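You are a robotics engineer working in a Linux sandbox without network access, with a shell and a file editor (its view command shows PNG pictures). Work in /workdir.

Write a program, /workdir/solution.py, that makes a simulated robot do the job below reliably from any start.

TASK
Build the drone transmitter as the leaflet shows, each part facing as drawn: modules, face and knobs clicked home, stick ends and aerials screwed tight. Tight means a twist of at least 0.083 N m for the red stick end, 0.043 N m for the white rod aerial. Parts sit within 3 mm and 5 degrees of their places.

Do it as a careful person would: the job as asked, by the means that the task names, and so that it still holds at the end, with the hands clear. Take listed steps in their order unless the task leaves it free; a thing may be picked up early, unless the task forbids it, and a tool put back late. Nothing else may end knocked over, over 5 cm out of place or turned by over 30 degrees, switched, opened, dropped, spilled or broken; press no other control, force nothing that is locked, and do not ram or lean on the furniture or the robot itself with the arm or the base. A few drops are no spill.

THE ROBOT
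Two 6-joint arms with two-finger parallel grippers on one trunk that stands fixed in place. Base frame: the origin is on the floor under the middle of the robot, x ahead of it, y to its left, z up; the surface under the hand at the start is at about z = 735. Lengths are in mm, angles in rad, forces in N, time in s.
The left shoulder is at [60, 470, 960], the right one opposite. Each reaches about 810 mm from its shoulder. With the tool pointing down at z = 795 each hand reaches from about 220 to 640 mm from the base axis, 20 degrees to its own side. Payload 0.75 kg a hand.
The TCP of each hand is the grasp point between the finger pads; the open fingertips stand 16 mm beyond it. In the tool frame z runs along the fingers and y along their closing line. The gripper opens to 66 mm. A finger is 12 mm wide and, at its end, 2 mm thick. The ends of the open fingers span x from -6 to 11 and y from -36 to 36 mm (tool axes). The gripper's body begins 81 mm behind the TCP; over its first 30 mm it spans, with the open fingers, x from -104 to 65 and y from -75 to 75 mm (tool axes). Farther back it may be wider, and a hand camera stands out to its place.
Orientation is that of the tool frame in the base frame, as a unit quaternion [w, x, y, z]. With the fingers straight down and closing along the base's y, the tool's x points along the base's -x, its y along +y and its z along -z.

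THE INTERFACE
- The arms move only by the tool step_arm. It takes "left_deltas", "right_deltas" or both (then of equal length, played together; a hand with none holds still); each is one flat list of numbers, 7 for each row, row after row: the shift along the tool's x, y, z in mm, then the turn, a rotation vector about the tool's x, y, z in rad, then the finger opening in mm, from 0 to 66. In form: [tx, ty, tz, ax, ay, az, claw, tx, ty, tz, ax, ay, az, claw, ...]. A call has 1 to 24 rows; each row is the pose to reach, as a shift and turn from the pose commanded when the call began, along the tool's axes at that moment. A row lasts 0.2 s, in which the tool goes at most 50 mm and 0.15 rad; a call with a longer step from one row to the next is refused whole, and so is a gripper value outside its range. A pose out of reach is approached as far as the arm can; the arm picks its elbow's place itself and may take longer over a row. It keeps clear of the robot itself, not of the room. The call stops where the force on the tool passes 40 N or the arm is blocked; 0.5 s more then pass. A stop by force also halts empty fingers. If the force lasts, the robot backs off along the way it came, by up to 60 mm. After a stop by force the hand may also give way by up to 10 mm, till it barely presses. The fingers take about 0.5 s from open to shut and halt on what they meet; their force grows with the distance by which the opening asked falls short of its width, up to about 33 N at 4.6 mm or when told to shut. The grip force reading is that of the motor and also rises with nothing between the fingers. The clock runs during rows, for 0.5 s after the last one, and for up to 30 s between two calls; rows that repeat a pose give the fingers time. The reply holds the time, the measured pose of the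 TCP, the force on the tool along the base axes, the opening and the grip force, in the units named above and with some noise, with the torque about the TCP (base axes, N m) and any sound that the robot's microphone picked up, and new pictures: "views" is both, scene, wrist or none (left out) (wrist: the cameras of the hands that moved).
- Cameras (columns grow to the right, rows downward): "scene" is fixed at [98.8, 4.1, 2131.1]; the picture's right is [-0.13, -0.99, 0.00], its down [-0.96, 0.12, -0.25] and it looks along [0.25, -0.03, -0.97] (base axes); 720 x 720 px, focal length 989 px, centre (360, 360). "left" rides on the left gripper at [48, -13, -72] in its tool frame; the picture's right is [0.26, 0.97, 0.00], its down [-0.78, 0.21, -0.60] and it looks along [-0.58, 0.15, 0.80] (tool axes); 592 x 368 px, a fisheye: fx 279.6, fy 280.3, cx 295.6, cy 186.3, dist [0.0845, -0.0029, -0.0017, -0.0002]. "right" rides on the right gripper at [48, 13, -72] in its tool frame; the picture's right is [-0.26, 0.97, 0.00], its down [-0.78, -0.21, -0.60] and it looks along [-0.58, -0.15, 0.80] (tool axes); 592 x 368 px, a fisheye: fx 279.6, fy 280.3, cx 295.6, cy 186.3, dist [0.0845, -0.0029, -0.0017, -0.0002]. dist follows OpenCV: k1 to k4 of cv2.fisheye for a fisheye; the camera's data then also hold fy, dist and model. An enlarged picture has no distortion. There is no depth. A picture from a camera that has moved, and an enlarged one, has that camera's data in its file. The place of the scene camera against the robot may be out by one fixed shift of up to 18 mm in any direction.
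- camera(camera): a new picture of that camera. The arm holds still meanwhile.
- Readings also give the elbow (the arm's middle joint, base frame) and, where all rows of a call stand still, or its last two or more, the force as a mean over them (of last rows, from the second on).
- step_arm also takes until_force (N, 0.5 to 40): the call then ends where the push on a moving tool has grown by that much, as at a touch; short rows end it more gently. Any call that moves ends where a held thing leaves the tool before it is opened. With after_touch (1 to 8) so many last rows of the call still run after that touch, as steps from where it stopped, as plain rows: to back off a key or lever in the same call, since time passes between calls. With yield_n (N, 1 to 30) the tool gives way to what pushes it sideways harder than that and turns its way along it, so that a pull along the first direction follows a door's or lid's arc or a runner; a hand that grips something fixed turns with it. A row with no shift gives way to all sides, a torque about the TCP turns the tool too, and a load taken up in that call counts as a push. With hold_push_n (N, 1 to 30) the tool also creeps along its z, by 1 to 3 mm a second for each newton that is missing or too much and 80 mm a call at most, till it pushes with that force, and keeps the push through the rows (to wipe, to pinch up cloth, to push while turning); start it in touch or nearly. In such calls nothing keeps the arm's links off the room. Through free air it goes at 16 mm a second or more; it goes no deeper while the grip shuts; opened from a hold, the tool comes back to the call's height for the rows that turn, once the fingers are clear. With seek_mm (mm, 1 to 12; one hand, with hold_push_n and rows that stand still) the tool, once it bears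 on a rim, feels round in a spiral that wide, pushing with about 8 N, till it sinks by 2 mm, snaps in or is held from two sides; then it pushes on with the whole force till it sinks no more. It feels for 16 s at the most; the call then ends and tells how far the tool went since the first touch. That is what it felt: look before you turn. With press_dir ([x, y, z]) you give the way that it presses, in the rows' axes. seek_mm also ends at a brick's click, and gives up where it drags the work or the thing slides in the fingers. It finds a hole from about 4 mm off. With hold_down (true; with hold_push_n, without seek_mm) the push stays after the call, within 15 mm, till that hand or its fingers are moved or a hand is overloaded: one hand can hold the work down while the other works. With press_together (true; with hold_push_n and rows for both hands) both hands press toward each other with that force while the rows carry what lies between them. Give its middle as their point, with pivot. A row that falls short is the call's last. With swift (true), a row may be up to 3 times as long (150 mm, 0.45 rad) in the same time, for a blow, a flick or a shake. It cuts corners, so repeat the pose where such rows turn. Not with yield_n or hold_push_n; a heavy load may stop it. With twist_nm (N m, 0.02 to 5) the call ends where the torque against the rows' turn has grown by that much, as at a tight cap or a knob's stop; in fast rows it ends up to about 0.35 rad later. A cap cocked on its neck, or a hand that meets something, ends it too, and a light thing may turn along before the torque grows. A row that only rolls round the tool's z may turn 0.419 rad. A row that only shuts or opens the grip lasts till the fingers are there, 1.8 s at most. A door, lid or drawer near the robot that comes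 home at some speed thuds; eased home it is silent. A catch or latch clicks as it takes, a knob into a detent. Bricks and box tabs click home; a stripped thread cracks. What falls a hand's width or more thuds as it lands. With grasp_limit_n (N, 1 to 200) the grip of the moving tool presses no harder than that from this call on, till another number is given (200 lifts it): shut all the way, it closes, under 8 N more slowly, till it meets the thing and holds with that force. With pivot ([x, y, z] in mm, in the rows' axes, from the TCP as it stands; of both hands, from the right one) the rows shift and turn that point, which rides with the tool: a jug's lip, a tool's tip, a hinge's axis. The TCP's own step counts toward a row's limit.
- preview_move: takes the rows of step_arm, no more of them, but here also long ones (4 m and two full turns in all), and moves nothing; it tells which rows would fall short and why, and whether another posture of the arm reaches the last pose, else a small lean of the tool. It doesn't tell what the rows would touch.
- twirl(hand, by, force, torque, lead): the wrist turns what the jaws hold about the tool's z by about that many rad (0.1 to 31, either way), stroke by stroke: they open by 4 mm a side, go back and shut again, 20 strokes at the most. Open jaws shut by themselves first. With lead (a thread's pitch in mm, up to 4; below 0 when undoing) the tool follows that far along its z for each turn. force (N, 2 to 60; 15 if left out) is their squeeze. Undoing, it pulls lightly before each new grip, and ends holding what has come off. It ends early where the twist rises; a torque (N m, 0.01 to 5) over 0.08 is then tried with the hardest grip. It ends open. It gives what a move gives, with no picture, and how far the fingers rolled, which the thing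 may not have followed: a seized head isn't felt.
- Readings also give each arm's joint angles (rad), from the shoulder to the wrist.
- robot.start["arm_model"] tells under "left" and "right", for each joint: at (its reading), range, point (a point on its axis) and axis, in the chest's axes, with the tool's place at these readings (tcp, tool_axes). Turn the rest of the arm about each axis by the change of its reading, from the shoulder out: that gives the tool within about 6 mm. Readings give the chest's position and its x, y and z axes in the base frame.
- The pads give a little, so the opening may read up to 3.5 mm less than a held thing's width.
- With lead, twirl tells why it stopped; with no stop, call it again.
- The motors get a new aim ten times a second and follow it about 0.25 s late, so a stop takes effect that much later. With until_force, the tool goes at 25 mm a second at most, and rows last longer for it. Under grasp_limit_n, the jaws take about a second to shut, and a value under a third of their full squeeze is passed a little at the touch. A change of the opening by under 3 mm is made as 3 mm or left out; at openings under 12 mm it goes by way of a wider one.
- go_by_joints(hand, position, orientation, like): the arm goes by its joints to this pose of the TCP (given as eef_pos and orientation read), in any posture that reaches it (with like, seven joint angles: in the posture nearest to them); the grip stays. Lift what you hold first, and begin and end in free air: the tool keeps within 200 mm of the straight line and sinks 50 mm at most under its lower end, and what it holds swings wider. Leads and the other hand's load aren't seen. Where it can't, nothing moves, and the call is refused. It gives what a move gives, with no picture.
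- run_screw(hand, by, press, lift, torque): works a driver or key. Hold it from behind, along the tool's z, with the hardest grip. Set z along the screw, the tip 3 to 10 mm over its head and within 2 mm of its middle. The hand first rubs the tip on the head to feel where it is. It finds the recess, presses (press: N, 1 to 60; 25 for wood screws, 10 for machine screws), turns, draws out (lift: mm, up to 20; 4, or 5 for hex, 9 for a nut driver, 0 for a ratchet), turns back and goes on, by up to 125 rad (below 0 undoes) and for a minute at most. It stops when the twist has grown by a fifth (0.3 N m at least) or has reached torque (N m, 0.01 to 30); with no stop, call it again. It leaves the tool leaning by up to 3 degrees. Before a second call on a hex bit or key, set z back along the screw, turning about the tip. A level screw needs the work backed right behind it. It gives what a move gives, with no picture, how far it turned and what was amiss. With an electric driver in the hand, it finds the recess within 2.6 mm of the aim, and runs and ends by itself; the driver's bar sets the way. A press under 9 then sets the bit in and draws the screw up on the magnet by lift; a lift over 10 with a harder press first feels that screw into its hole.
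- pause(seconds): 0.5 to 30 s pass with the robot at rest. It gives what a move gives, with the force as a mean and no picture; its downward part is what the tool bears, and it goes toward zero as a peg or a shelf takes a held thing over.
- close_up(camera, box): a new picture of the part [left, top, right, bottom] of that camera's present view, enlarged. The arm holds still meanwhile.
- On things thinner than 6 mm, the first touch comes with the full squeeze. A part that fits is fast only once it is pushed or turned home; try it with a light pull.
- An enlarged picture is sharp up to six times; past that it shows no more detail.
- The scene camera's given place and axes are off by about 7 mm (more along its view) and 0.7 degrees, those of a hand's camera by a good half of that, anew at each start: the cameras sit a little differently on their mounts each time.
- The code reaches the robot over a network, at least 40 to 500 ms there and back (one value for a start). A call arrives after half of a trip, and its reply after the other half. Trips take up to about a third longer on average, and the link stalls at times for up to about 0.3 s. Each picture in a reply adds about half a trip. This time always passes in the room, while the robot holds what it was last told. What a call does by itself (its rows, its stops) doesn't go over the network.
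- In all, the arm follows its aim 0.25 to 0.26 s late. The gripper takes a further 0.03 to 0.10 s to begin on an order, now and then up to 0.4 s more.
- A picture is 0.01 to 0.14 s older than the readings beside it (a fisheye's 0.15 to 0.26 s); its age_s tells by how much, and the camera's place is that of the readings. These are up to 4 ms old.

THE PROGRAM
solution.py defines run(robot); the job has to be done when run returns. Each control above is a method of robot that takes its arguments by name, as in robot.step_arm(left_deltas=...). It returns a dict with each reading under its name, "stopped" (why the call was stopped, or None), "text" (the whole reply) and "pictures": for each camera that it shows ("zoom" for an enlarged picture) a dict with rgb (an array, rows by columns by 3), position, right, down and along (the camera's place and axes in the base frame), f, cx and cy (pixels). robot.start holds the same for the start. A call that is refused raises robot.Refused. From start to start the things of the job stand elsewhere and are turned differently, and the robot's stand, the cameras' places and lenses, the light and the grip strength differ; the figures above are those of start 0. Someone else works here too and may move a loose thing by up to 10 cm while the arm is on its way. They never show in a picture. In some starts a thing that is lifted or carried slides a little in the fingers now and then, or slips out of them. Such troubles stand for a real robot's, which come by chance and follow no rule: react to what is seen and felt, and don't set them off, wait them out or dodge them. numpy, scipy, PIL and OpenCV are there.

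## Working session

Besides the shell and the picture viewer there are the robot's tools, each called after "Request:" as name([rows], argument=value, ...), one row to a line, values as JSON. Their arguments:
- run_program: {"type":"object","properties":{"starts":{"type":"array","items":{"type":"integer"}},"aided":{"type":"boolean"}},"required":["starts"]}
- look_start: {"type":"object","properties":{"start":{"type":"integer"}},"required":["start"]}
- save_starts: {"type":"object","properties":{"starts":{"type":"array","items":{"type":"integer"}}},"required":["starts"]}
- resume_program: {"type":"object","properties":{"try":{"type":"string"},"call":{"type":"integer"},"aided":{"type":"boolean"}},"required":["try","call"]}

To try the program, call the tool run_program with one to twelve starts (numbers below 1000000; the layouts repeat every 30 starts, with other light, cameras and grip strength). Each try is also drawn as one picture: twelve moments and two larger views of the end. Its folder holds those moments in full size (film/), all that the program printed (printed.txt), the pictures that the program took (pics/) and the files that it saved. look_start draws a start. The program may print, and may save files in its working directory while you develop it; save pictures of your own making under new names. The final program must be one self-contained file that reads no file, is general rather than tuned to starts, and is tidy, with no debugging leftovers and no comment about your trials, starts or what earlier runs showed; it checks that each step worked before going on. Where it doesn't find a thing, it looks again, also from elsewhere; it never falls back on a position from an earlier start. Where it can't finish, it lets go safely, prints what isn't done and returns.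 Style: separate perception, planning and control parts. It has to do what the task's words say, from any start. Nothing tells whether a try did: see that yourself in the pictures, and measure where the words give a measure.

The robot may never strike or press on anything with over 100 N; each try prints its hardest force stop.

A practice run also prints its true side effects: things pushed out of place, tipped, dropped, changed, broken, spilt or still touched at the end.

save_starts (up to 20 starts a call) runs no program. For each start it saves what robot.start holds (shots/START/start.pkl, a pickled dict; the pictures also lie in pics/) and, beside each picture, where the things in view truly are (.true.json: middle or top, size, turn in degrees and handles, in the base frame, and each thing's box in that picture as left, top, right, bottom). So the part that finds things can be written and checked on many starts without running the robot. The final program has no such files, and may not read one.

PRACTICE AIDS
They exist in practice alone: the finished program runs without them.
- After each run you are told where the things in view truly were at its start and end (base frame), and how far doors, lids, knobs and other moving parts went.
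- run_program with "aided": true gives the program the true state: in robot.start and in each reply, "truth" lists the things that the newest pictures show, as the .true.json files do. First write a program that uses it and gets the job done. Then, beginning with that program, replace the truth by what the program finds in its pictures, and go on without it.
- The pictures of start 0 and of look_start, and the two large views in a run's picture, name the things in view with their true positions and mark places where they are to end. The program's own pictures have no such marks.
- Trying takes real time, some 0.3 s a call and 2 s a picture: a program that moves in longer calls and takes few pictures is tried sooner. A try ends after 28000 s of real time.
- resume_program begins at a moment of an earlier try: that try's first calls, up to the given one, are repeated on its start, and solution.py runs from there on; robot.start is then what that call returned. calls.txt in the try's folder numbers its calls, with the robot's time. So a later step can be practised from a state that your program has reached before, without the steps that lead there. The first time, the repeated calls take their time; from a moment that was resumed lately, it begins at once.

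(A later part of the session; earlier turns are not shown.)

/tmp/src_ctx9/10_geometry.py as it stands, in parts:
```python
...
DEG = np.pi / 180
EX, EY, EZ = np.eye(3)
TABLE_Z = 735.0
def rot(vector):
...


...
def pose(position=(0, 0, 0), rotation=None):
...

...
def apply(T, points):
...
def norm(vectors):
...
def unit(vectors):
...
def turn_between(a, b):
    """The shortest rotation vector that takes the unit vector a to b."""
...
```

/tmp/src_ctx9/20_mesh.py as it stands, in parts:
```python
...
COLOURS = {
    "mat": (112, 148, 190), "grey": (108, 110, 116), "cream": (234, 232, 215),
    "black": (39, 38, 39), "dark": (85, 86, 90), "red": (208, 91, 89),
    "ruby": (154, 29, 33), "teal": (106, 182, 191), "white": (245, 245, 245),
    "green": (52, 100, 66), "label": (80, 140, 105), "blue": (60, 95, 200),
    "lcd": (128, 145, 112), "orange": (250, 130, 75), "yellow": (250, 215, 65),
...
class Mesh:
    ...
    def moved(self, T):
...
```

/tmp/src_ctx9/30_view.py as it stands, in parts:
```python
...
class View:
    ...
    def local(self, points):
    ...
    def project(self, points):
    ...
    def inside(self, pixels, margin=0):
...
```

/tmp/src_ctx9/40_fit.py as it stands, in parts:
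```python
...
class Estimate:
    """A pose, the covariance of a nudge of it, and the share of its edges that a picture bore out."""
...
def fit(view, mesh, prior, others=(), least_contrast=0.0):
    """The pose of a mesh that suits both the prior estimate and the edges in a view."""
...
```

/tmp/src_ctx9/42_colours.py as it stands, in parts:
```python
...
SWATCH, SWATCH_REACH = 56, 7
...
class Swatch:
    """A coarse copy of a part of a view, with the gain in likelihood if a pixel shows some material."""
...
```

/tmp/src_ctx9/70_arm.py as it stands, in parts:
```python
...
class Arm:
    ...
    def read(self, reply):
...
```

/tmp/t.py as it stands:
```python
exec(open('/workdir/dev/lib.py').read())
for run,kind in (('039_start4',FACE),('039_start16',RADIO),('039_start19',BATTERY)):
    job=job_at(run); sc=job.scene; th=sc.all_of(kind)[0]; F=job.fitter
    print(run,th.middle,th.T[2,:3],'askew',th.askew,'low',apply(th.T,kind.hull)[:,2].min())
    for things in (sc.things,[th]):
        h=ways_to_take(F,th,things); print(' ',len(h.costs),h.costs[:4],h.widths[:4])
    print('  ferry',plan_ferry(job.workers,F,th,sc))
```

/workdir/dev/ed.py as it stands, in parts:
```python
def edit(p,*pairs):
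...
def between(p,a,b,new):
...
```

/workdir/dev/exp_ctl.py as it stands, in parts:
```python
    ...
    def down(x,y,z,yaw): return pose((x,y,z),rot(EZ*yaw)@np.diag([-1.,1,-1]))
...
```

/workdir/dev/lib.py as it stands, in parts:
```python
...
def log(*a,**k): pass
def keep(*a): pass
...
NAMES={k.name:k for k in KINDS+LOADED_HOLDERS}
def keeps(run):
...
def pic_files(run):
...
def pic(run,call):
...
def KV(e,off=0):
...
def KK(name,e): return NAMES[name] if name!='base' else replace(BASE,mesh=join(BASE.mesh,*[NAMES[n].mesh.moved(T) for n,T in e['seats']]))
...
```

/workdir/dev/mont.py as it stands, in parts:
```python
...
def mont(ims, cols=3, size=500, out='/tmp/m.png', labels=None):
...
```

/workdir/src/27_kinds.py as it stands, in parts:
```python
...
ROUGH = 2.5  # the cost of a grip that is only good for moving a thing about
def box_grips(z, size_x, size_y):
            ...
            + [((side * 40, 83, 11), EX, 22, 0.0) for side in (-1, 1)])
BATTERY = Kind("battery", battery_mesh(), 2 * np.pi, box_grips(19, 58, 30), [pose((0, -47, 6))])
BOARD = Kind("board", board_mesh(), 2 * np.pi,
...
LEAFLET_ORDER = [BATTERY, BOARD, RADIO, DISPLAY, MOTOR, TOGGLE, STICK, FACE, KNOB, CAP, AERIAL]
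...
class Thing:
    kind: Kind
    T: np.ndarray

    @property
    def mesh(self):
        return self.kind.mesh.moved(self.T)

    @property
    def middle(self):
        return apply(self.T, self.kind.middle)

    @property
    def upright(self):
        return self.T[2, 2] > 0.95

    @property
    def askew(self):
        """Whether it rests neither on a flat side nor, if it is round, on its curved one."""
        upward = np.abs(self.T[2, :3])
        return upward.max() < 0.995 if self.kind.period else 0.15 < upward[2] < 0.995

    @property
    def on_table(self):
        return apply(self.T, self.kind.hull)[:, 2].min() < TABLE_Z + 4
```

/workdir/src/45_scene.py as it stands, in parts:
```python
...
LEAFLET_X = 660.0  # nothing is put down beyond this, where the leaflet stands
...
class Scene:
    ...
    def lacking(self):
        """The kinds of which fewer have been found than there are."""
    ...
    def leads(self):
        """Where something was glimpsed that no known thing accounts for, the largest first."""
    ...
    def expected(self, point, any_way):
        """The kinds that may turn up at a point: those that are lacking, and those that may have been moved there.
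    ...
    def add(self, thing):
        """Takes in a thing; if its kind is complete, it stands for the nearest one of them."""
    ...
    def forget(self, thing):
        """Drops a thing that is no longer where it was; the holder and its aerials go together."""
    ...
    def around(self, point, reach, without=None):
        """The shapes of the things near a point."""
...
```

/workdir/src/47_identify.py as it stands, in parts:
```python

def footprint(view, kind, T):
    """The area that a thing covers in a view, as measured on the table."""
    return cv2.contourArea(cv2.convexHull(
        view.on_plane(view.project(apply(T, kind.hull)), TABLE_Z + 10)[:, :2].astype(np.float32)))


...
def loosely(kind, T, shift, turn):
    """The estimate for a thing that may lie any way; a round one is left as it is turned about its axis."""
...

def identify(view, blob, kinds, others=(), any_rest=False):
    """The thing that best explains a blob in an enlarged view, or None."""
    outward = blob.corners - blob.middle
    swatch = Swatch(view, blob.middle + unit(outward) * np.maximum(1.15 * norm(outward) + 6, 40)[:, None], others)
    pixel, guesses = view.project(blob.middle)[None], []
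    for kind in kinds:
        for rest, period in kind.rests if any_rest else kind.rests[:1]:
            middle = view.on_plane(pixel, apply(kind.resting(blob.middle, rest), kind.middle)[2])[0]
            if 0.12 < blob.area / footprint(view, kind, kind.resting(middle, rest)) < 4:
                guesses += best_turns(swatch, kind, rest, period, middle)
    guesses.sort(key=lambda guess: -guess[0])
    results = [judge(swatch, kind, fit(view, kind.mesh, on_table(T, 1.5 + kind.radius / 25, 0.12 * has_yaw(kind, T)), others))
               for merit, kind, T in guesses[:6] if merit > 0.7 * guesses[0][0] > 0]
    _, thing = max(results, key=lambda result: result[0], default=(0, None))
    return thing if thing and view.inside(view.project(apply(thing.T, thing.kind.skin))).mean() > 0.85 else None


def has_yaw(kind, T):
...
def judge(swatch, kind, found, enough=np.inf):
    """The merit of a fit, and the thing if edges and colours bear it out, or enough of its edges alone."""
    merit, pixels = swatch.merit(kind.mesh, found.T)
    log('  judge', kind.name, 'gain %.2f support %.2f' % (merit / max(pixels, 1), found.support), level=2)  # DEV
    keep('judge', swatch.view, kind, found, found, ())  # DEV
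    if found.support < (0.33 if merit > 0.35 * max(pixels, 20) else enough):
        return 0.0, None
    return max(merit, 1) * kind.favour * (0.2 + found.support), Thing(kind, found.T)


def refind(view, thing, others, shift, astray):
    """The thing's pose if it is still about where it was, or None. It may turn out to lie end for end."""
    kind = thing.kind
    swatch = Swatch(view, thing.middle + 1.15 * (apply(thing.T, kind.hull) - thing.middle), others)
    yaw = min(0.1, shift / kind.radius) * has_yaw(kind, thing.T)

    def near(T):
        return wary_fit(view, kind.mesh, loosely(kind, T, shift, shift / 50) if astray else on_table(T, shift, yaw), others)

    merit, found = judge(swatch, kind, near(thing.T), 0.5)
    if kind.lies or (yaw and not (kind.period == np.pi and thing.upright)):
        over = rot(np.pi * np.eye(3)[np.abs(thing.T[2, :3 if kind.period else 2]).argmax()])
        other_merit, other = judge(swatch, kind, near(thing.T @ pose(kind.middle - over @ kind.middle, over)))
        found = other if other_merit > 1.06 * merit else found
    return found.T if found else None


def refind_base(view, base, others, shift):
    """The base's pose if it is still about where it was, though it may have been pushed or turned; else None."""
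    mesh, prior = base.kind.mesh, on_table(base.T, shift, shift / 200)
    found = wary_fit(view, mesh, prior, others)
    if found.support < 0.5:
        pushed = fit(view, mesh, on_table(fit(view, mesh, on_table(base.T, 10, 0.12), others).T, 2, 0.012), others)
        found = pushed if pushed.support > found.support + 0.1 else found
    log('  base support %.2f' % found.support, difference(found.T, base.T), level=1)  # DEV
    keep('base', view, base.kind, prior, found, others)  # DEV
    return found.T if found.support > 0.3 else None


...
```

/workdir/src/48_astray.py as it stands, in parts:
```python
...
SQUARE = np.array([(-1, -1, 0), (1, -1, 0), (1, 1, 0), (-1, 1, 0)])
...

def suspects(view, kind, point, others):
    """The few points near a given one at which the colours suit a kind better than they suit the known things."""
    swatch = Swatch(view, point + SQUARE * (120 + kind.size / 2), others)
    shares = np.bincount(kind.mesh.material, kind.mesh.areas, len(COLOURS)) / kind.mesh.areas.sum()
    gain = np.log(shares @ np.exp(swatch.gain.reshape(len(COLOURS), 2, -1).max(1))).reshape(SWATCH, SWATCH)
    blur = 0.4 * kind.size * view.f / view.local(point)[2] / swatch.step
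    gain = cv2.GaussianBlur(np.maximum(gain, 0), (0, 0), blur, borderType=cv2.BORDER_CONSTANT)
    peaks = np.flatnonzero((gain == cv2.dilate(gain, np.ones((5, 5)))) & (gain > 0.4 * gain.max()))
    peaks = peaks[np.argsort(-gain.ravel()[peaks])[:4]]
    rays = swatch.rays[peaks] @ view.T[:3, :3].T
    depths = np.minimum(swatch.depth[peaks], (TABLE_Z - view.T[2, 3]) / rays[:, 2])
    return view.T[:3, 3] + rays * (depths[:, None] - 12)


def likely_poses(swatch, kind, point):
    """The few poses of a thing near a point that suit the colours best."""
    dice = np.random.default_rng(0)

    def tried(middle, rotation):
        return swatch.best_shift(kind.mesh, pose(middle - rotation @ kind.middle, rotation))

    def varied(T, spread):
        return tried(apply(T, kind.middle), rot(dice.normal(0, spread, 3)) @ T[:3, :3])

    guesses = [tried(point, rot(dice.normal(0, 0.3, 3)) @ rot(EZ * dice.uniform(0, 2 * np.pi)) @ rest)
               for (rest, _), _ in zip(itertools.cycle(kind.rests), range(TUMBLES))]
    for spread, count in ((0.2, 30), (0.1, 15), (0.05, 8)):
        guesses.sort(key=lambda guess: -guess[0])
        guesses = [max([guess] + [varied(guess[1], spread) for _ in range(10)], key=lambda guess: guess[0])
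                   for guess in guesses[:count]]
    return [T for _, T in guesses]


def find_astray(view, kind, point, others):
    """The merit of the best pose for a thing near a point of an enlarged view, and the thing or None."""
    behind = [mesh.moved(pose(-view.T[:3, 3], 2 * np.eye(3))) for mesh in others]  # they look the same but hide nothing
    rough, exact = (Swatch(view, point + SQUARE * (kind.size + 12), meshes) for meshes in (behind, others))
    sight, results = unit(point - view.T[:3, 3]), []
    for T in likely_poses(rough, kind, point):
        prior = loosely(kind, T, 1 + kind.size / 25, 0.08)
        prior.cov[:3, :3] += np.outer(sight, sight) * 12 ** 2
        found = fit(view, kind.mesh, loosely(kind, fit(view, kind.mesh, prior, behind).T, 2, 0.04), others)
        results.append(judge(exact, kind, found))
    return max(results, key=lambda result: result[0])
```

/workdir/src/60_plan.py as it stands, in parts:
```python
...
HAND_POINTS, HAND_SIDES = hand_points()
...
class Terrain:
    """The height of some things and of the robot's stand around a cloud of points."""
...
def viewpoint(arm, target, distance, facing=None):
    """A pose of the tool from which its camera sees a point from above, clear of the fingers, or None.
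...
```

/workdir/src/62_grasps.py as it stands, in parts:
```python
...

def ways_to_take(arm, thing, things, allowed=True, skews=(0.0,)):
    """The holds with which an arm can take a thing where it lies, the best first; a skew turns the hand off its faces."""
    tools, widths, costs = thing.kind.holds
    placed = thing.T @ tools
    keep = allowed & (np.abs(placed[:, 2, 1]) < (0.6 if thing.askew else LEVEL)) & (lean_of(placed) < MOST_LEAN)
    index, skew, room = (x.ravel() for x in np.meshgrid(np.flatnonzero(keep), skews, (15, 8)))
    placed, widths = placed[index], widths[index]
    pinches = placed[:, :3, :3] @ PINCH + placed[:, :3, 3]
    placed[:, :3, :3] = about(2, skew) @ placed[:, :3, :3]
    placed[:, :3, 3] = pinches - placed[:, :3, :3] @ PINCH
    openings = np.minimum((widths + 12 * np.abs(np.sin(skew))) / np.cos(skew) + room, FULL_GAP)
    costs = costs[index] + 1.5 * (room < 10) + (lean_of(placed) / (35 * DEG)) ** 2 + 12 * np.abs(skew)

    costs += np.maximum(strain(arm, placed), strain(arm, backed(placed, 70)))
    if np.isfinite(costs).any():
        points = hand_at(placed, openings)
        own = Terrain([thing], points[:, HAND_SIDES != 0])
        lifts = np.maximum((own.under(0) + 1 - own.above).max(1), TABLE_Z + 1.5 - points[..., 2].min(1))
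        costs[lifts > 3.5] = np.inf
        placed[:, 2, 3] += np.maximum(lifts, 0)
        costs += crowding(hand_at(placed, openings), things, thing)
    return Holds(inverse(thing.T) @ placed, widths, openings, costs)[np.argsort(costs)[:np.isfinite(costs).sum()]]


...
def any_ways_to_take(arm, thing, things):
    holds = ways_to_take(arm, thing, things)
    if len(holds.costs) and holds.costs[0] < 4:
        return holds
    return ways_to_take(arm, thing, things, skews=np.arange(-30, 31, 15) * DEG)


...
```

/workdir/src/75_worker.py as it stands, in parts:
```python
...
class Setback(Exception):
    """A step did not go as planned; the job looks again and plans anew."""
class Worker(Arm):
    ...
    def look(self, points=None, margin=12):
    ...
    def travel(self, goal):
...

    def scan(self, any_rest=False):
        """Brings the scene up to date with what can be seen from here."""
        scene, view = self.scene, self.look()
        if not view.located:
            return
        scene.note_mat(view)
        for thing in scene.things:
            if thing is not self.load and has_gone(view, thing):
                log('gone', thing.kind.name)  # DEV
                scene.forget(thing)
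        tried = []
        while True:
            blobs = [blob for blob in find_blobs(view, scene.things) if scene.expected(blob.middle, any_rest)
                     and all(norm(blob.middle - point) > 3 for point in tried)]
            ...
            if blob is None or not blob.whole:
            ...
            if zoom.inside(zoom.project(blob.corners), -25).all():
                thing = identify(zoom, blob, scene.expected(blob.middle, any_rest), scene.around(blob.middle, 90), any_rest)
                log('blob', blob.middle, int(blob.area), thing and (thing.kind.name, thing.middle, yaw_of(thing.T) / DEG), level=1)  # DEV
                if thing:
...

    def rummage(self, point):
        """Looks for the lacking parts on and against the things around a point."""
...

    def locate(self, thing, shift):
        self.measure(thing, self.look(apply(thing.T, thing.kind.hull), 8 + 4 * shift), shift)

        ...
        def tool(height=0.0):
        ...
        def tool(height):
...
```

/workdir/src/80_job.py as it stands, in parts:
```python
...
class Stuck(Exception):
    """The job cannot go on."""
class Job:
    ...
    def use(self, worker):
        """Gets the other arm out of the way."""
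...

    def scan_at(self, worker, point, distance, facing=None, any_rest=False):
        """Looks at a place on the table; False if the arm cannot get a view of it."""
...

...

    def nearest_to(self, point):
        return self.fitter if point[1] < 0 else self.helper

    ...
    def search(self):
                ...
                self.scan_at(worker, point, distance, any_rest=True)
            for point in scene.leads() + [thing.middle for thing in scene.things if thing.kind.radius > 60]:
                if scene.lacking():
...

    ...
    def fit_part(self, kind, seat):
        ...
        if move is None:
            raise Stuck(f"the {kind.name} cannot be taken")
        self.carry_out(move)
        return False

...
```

View /tmp/m.png

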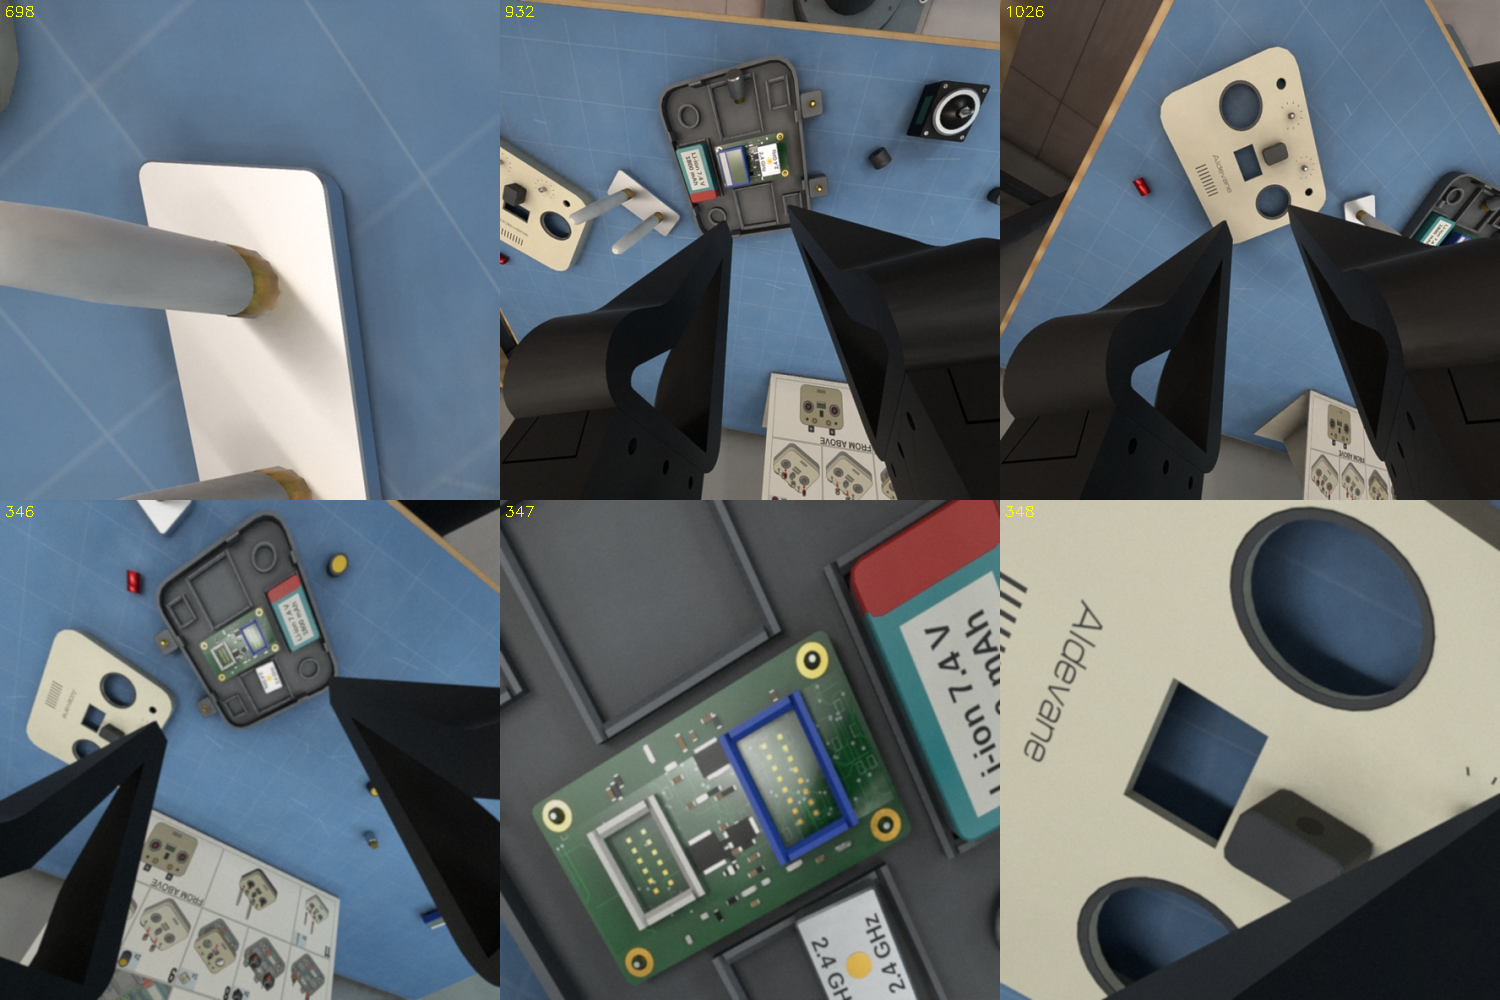

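```bash
cd /workdir && cat > /tmp/e3.py <<'E'
exec(open('/workdir/dev/ed.py').read())
between('src/27_kinds.py','    @property\n    def askew','    @property\n    def on_table','''    @property
    def slope(self):
        """The rotation vector that would lay it flat on the side that is most nearly down."""
        up = self.T[2, :3]
        side = np.abs(up) == np.abs(up).max() if self.kind.period or abs(up[2]) > 0.7 else (1, 1, 0)
        return turn_between(self.T[:3, :3] @ unit(up * side), EZ)

    @property
    def askew(self):
        return norm(self.slope) > 0.12

''')
edit('src/27_kinds.py',('''box_grips(19, 58, 30), [pose((0, -47, 6))])''','''box_grips(19, 58, 30) + [((0, y, 12), EZ, 23.5, ROUGH) for y in (-7, 7)],
               [pose((0, -47, 6))])'''))
edit('src/62_grasps.py',('''        own = Terrain([thing], points[:, HAND_SIDES != 0])
''','''        flat = pose(thing.middle, rot(thing.slope)) @ pose(-thing.middle)
        own = Terrain([Thing(thing.kind, flat @ thing.T)], apply(flat, points[:, HAND_SIDES != 0]))
'''),('''skews, (15, 8)))''','''skews, (15, 8, 5)[:2 + (len(skews) > 1)]))'''),('1.5 * (room < 10)','1.5 * (room < 10) + 3 * (room < 6)'))
edit('src/62_grasps.py',('''allowed=True, skews=(0.0,)):''','''allowed=True, skews=(0.0,), rooms=(15, 8)):'''),
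('''the best first; a skew turns the hand off its faces."""''','''the best first.

    A skew turns the hand off the gripped faces; a room is how much wider than them the fingers open.
    """'''),('(15, 8, 5)[:2 + (len(skews) > 1)]','rooms'),('skews=np.arange(-30, 31, 15) * DEG)','skews=np.arange(-30, 31, 15) * DEG, rooms=(15, 8, 5))'))
between('src/47_identify.py','    merit, found = judge(swatch, kind, near(thing.T), 0.5)','def refind_base','''    merit, found = judge(swatch, kind, near(thing.T), 0.5)
    merit *= 1.06
    for axis in look_alike_turns(thing):
        over = rot(np.pi * axis)
        other = judge(swatch, kind, near(thing.T @ pose(kind.middle - over @ kind.middle, over)))
        merit, found = max((merit, found), other, key=lambda result: result[0])
    return found.T if found else None


''')
edit('src/47_identify.py',('''def refind(view,''','''def look_alike_turns(thing):
    """The axes of a thing about which half a turn leaves its outline much the same, but not the thing."""
    if thing.kind.period:
        return [EZ] * (thing.kind.period > np.pi) if thing.upright else [EX, EY, EZ]
    return [EX] * (thing.kind.lies or not thing.upright)


def refind(view,'''),
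('def identify(view, blob, kinds, others=(), any_rest=False):','def identify(view, blob, kinds, others, any_rest, least_support):'),
('''    results = [judge(swatch, kind, fit(view, kind.mesh, on_table(T, 1.5 + kind.radius / 25, 0.12 * has_yaw(kind, T)), others))
               for merit, kind, T in guesses[:6] if merit > 0.7 * guesses[0][0] > 0]
    _, thing = max(results, key=lambda result: result[0], default=(0, None))
    return thing if thing and view.inside(view.project(apply(thing.T, thing.kind.skin))).mean() > 0.85 else None
''','''    fits = [(kind, fit(view, kind.mesh, on_table(T, 1.5 + kind.radius / 25, 0.12 * has_yaw(kind, T)), others))
            for merit, kind, T in guesses[:6] if merit > 0.7 * guesses[0][0] > 0]
    if all(found.support < least_support for _, found in fits):
        return None
    _, thing = max((judge(swatch, kind, found) for kind, found in fits), key=lambda result: result[0])
    return thing if thing and in_view(view, thing) else None


def in_view(view, thing):
    return view.inside(view.project(apply(thing.T, thing.kind.skin))).mean() > 0.85
'''),('''    if found.support < (0.33 if merit''','''    if found.support < (FAIR_SUPPORT if merit'''),
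('''def footprint(''','''FAIR_SUPPORT, GOOD_SUPPORT = 0.33, 0.5


def footprint('''),('near(thing.T), 0.5)','near(thing.T), GOOD_SUPPORT)'),('if found.support < 0.5:','if found.support < GOOD_SUPPORT:'))
between('src/48_astray.py','def suspects(','def likely_poses','''def suspects(view, kind, point, others):
    """The few points near a given one at which the colours suit a kind better than they suit the known things."""
    reach = 110 + kind.size / 2
    swatch = Swatch(view, point + SQUARE * reach, others)
    shares = np.bincount(kind.mesh.material, kind.mesh.areas, len(COLOURS)) / kind.mesh.areas.sum()
    gain = np.log(np.sqrt(shares) @ np.exp(swatch.gain.reshape(len(COLOURS), 2, -1).max(1)) / np.sqrt(shares).sum())
    blur = 0.35 * kind.size * view.f / view.local(point)[2] / swatch.step
    gain = cv2.GaussianBlur(np.clip(gain, 0, 0.7).reshape(SWATCH, SWATCH), (0, 0), blur, borderType=cv2.BORDER_CONSTANT)
    rays = swatch.rays @ view.T[:3, :3].T
    points = view.T[:3, 3] + rays * (np.minimum(swatch.depth, (TABLE_Z - view.T[2, 3]) / rays[:, 2])[:, None] - 12)
    peaks = np.flatnonzero((gain == cv2.dilate(gain, None)) & (gain > 0.02))
    peaks = peaks[(norm(points[peaks] - point) < reach) & (points[peaks, 0] < LEAFLET_X)]
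    return points[peaks[np.argsort(-gain.ravel()[peaks])[:8]]]


''')
between('src/48_astray.py','def find_astray(',None,'''def pushed_back(view, meshes):
    """Shapes that look the same in a view, but are so far off that they hide nothing."""
    return [mesh.moved(pose(-view.T[:3, 3], 2 * np.eye(3))) for mesh in meshes]


def fit_astray(view, kind, guesses, eye, others):
    """The merit of the best fit from some poses whose distance from an eye is unsure, and the thing or None."""
    middle = apply(guesses[0], kind.middle)
    swatch, behind = Swatch(view, middle + SQUARE * (kind.size + 12), others), pushed_back(view, others)
    results = [(0.0, None)]
    for T in guesses:
        prior = loosely(kind, T, 1 + kind.size / 25, 0.08)
        prior.cov[:3, :3] += np.outer(unit(middle - eye), unit(middle - eye)) * 10 ** 2
        rough = fit(view, kind.mesh, prior, behind)
        found = fit(view, kind.mesh, loosely(kind, rough.T, 1, 0.03), others)
        if min(rough.support + 0.1, found.support) > GOOD_SUPPORT and in_view(view, Thing(kind, found.T)):
            results.append(judge(swatch, kind, found))
    return max(results, key=lambda result: result[0])


def find_astray(view, kind, point, others):
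    """The merit of the best pose for a thing near a point of an enlarged view, and the thing or None."""
    swatch = Swatch(view, point + SQUARE * (kind.size + 12), pushed_back(view, others))
    return fit_astray(view, kind, likely_poses(swatch, kind, point), view.T[:3, 3], others)
''')
between('src/75_worker.py','    def rummage(','    def locate(','''    def rummage(self, kind, point):
        """Looks for a part on and against the things around a point; a view from aside has to bear a find out."""
        view, others = self.look(), self.scene.around(point, 200)
        finds = [find_astray(self.look(spot + SQUARE * (kind.size + 12), 4), kind, spot, others)
                 for spot in suspects(view, kind, point, others)]
        log('rummage', kind.name, [int(merit) for merit, _ in finds])  # DEV
        keep('suspects', view, kind, Estimate(pose(point), None), Estimate(None, None), others)  # DEV
        for _, thing in sorted((find for find in finds if find[1]), key=lambda find: -find[0])[:2]:
            aside = viewpoint(self, thing.middle + 100 * unit(self.tool[:3, 1] * (1, 1, 0)), 170 + kind.size)
            if aside is not None and kind in self.scene.lacking():
                self.travel(aside)
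                self.look()
                keep('rummage', view, kind, Estimate(pose(point), None), Estimate(thing.T, None), others)  # DEV
                _, thing = fit_astray(self.look(apply(thing.T, kind.hull), 20), kind, [thing.T], view.T[:3, 3], others)
                log('rummage', thing and (thing.middle, thing.T[2, :3]))  # DEV
                if thing:
                    keep('rummage', view, kind, Estimate(pose(point), None), Estimate(thing.T, None), others)  # DEV
                    self.scene.add(thing)

''')
edit('src/75_worker.py',('def scan(self, any_rest=False):','def scan(self, any_rest=False, least_support=FAIR_SUPPORT):'),
('''                thing = identify(zoom, blob, scene.expected(blob.middle, any_rest), scene.around(blob.middle, 90), any_rest)
''','''                kinds, others = scene.expected(blob.middle, any_rest), scene.around(blob.middle, 90)
                thing = identify(zoom, blob, kinds, others, any_rest, least_support)
'''))
between('src/80_job.py','    def scan_at(','    def nearest_to(','''    def scan_at(self, worker, point, distance, facing=None, **options):
        """Looks at a place on the table; False if the arm cannot get a view of it."""
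        goal = viewpoint(worker, np.array([*point[:2], TABLE_Z]), distance, facing)
        if goal is not None:
            self.use(worker).travel(goal)
            worker.scan(**options)
        return goal is not None

    def rummage_at(self, worker, point, facing=None):
        """Looks for the lacking parts around a place where they need not lie flat on the table."""
        if self.scan_at(worker, point, 300, facing, any_rest=True, least_support=GOOD_SUPPORT):
            for kind in self.scene.lacking():
                if kind in LEAFLET_ORDER:
                    worker.rummage(kind, np.array([*point[:2], TABLE_Z]))

''')
edit('src/80_job.py',('''            raise Stuck(f"the {kind.name} cannot be taken")
''','''            scene.forget(things[0])
            raise Setback(f"the {kind.name} cannot be taken")
'''),('''scene.leads() + [thing.middle for thing in scene.things if thing.kind.radius > 60]:''','''[thing.middle for thing in scene.things if thing.kind.radius > 60] + scene.leads():'''))
E
python3 /tmp/e3.py && python3 dev/build.py && python3 /tmp/t.py 2>&1 | cut -c1-140 | grep -v '^ *\[' | head -20; cat > /tmp/t2.py <<'E'
exec(open('/workdir/dev/lib.py').read())
ims=[];lab=[]
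for run in sorted(glob.glob('/workdir/runs/039_*'),key=lambda p:int(p.split('start')[-1])):
    run=run.split('/')[-1]; K=keeps(run); P=pic_files(run)
    for e in K:
        if e['tag']!='rummage' or e['prior'][0][0,3]>480 or not -260<e['prior'][0][1,3]<-90: continue
        c=max(c for c in P if c<=e['call'] and pic(run,c)[0].shape[0]!=pic(run,c)[0].shape[1] and pic(run,c)[1]['f']<330 and c>e['call']-8) if True else 0
        v=KV(e,e['call']-c); kind=NAMES[e['what']]
        O=[KK(n,e).mesh.moved(t) for n,t in e['things']]
        S=suspects(v,kind,e['prior'][0][:3,3],O); im=v.rgb.copy()
        for k,p in enumerate(v.project(S)): cv2.circle(im,tuple(p.astype(int).tolist()),9,(255,0,255),1); cv2.putText(im,str(k),(int(p[0])+8,int(p[1])-8),0,.45,(255,255,0),1)
        p=v.project(e['prior'][0][:3,3]).astype(int); im=np.pad(im,((150,150),(150,150),(0,0)))[p[1]:p[1]+300,p[0]:p[0]+300]
        ims.append(im); lab.append('%s %d %s'%(run[9:],c,kind.name[:5]))
mont(ims,5,360,labels=lab)
E
python3 /tmp/t2.py 2>&1 | tail -5
```

```text
2834 lines {}
039_start4 [ 448.71 -251.38  774.43] [ 0.   -0.33  0.94] askew True low 735.5707477110749
  54 [0.34 0.46 0.71 0.73] [23.6 23.6 23.6 23.6]
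  54 [0.34 0.46 0.71 0.73] [23.6 23.6 23.6 23.6]
  ferry Move(cost=np.float64(1.0502294310472946), arm=<__main__.Worker object at 0x7f7c5d895400>, thing=Thing(kind=Kind(name='face', mesh=<_
039_start16 [329.23 -70.03 749.22] [0.05 0.23 0.97] askew True low 738.8544506540813
  0 [] []
  56 [0.22 0.32 0.35 0.43] [19.7 29.7 29.7 19.7]
  ferry None
039_start19 [ 310.03 -170.85  770.16] [-0.49 -0.86 -0.12] askew True low 742.7011849342492
  62 [2.58 2.63 2.73 2.76] [23.5 23.5 23.5 23.5]
  98 [2.28 2.29 2.46 2.46] [58. 58. 58. 58.]
  ferry Move(cost=np.float64(13.698885676192715), arm=<__main__.Worker object at 0x7f7c5db4fbb0>, thing=Thing(kind=Kind(name='battery', mesh
Traceback (most recent call last):
  File "/tmp/t2.py", line 7, in <module>
    c=max(c for c in P if c<=e['call'] and pic(run,c)[0].shape[0]!=pic(run,c)[0].shape[1] and pic(run,c)[1]['f']<330 and c>e['call']-8) if True else 0
      ~~~^^^^^^^^^^^^^^^^^^^^^^^^^^^^^^^^^^^^^^^^^^^^^^^^^^^^^^^^^^^^^^^^^^^^^^^^^^^^^^^^^^^^^^^^^^^^^^^^^^^^^^^^^^^^^^^^^^^^^^^^^^^^^^
ValueError: max() iterable argument is empty
```

View /tmp/m.png

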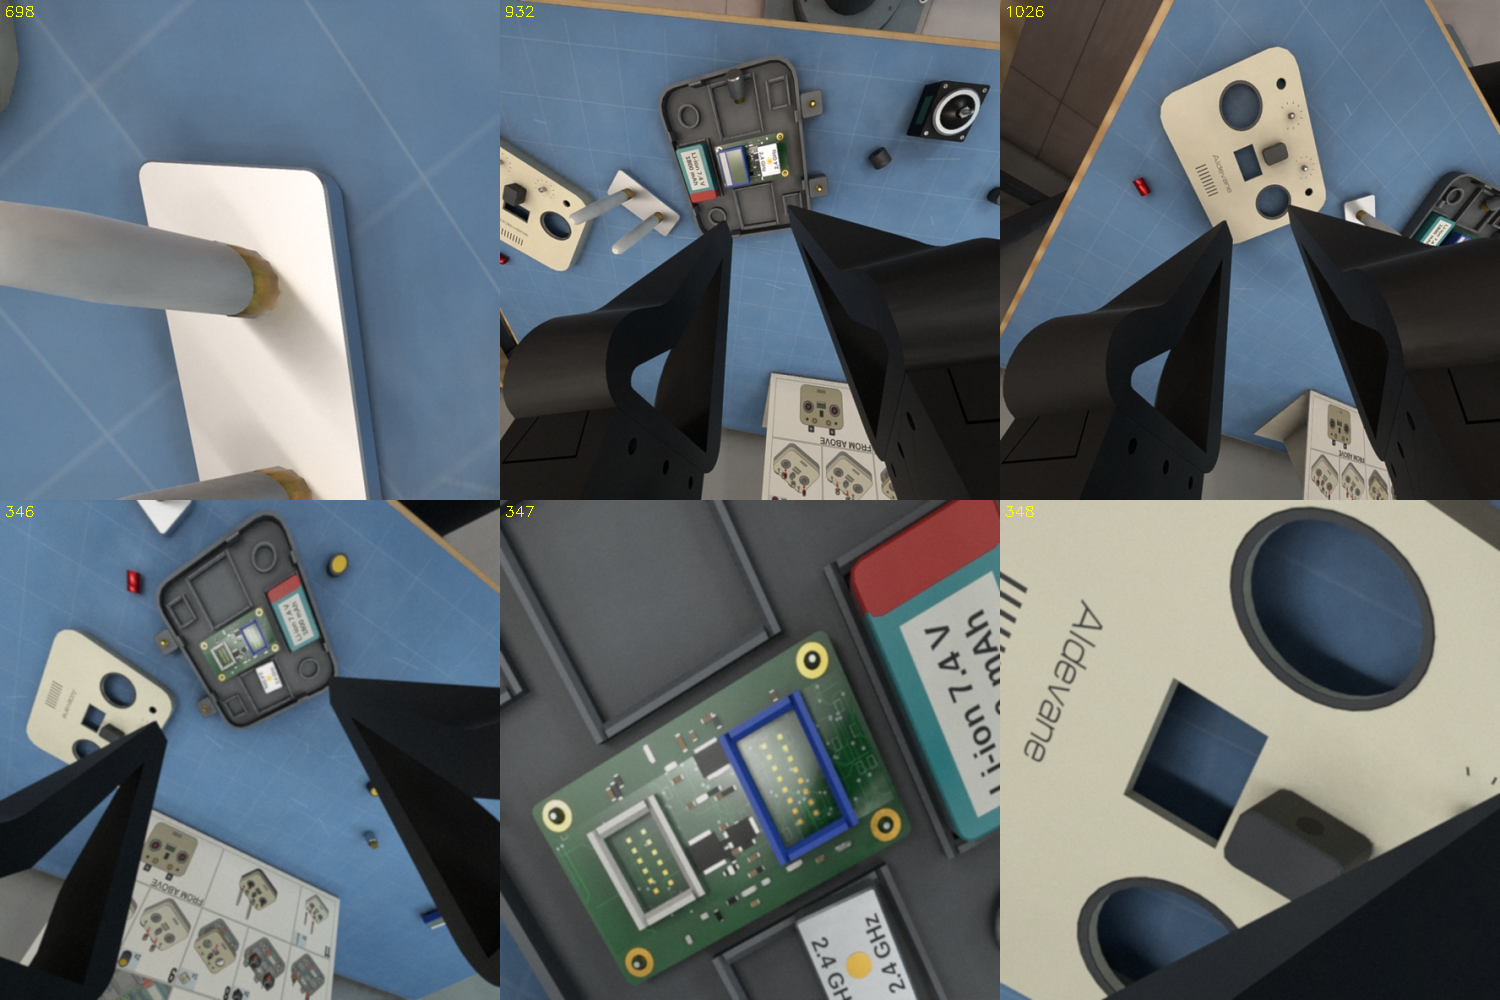

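```bash
cd /workdir && wc -l src/* && ls dev
```

```text
    17 src/00_head.py
    83 src/10_geometry.py
   165 src/15_kinematics.py
   136 src/20_mesh.py
   128 src/25_parts.py
   149 src/27_kinds.py
    96 src/30_view.py
    80 src/35_grid.py
   178 src/40_fit.py
    74 src/42_colours.py
   173 src/45_scene.py
   114 src/47_identify.py
    68 src/48_astray.py
   137 src/60_plan.py
   331 src/62_grasps.py
   236 src/70_arm.py
   403 src/75_worker.py
   185 src/80_job.py
  2753 total
G_aerial.pkl
G_base.pkl
G_battery.pkl
G_board.pkl
G_cap.pkl
G_display.pkl
G_face.pkl
G_knob.pkl
G_motor.pkl
G_radio.pkl
G_stick.pkl
G_toggle.pkl
build.py
cal0.pkl
cal5.pkl
cal9.pkl
cal_proto.py
chk_survey.py
close.pkl
colrows.pkl
colstat.py
crops.py
ed.py
exp_abs.py
exp_ctl.py
exp_drop.py
exp_e0.py
exp_e1.py
exp_j.py
exp_prev.py
exp_s1.py
exp_s2.py
exp_s3.py
exp_s4.py
exp_s5.py
exp_s6.py
exp_s7.py
exp_survey.py
exp_t.py
fingerfit.py
fuzz.py
grid_proto.py
harness.py
heights.py
lg
lib.py
mini.py
mont.py
prep.py
prep2.py
reach.py
rum.py
shapefit.py
shapes_t.py
shapes_t0.py
show.py
slides.py
sum.py
t_ident.py
t_plan.py
threads.py
zooms.pkl
```

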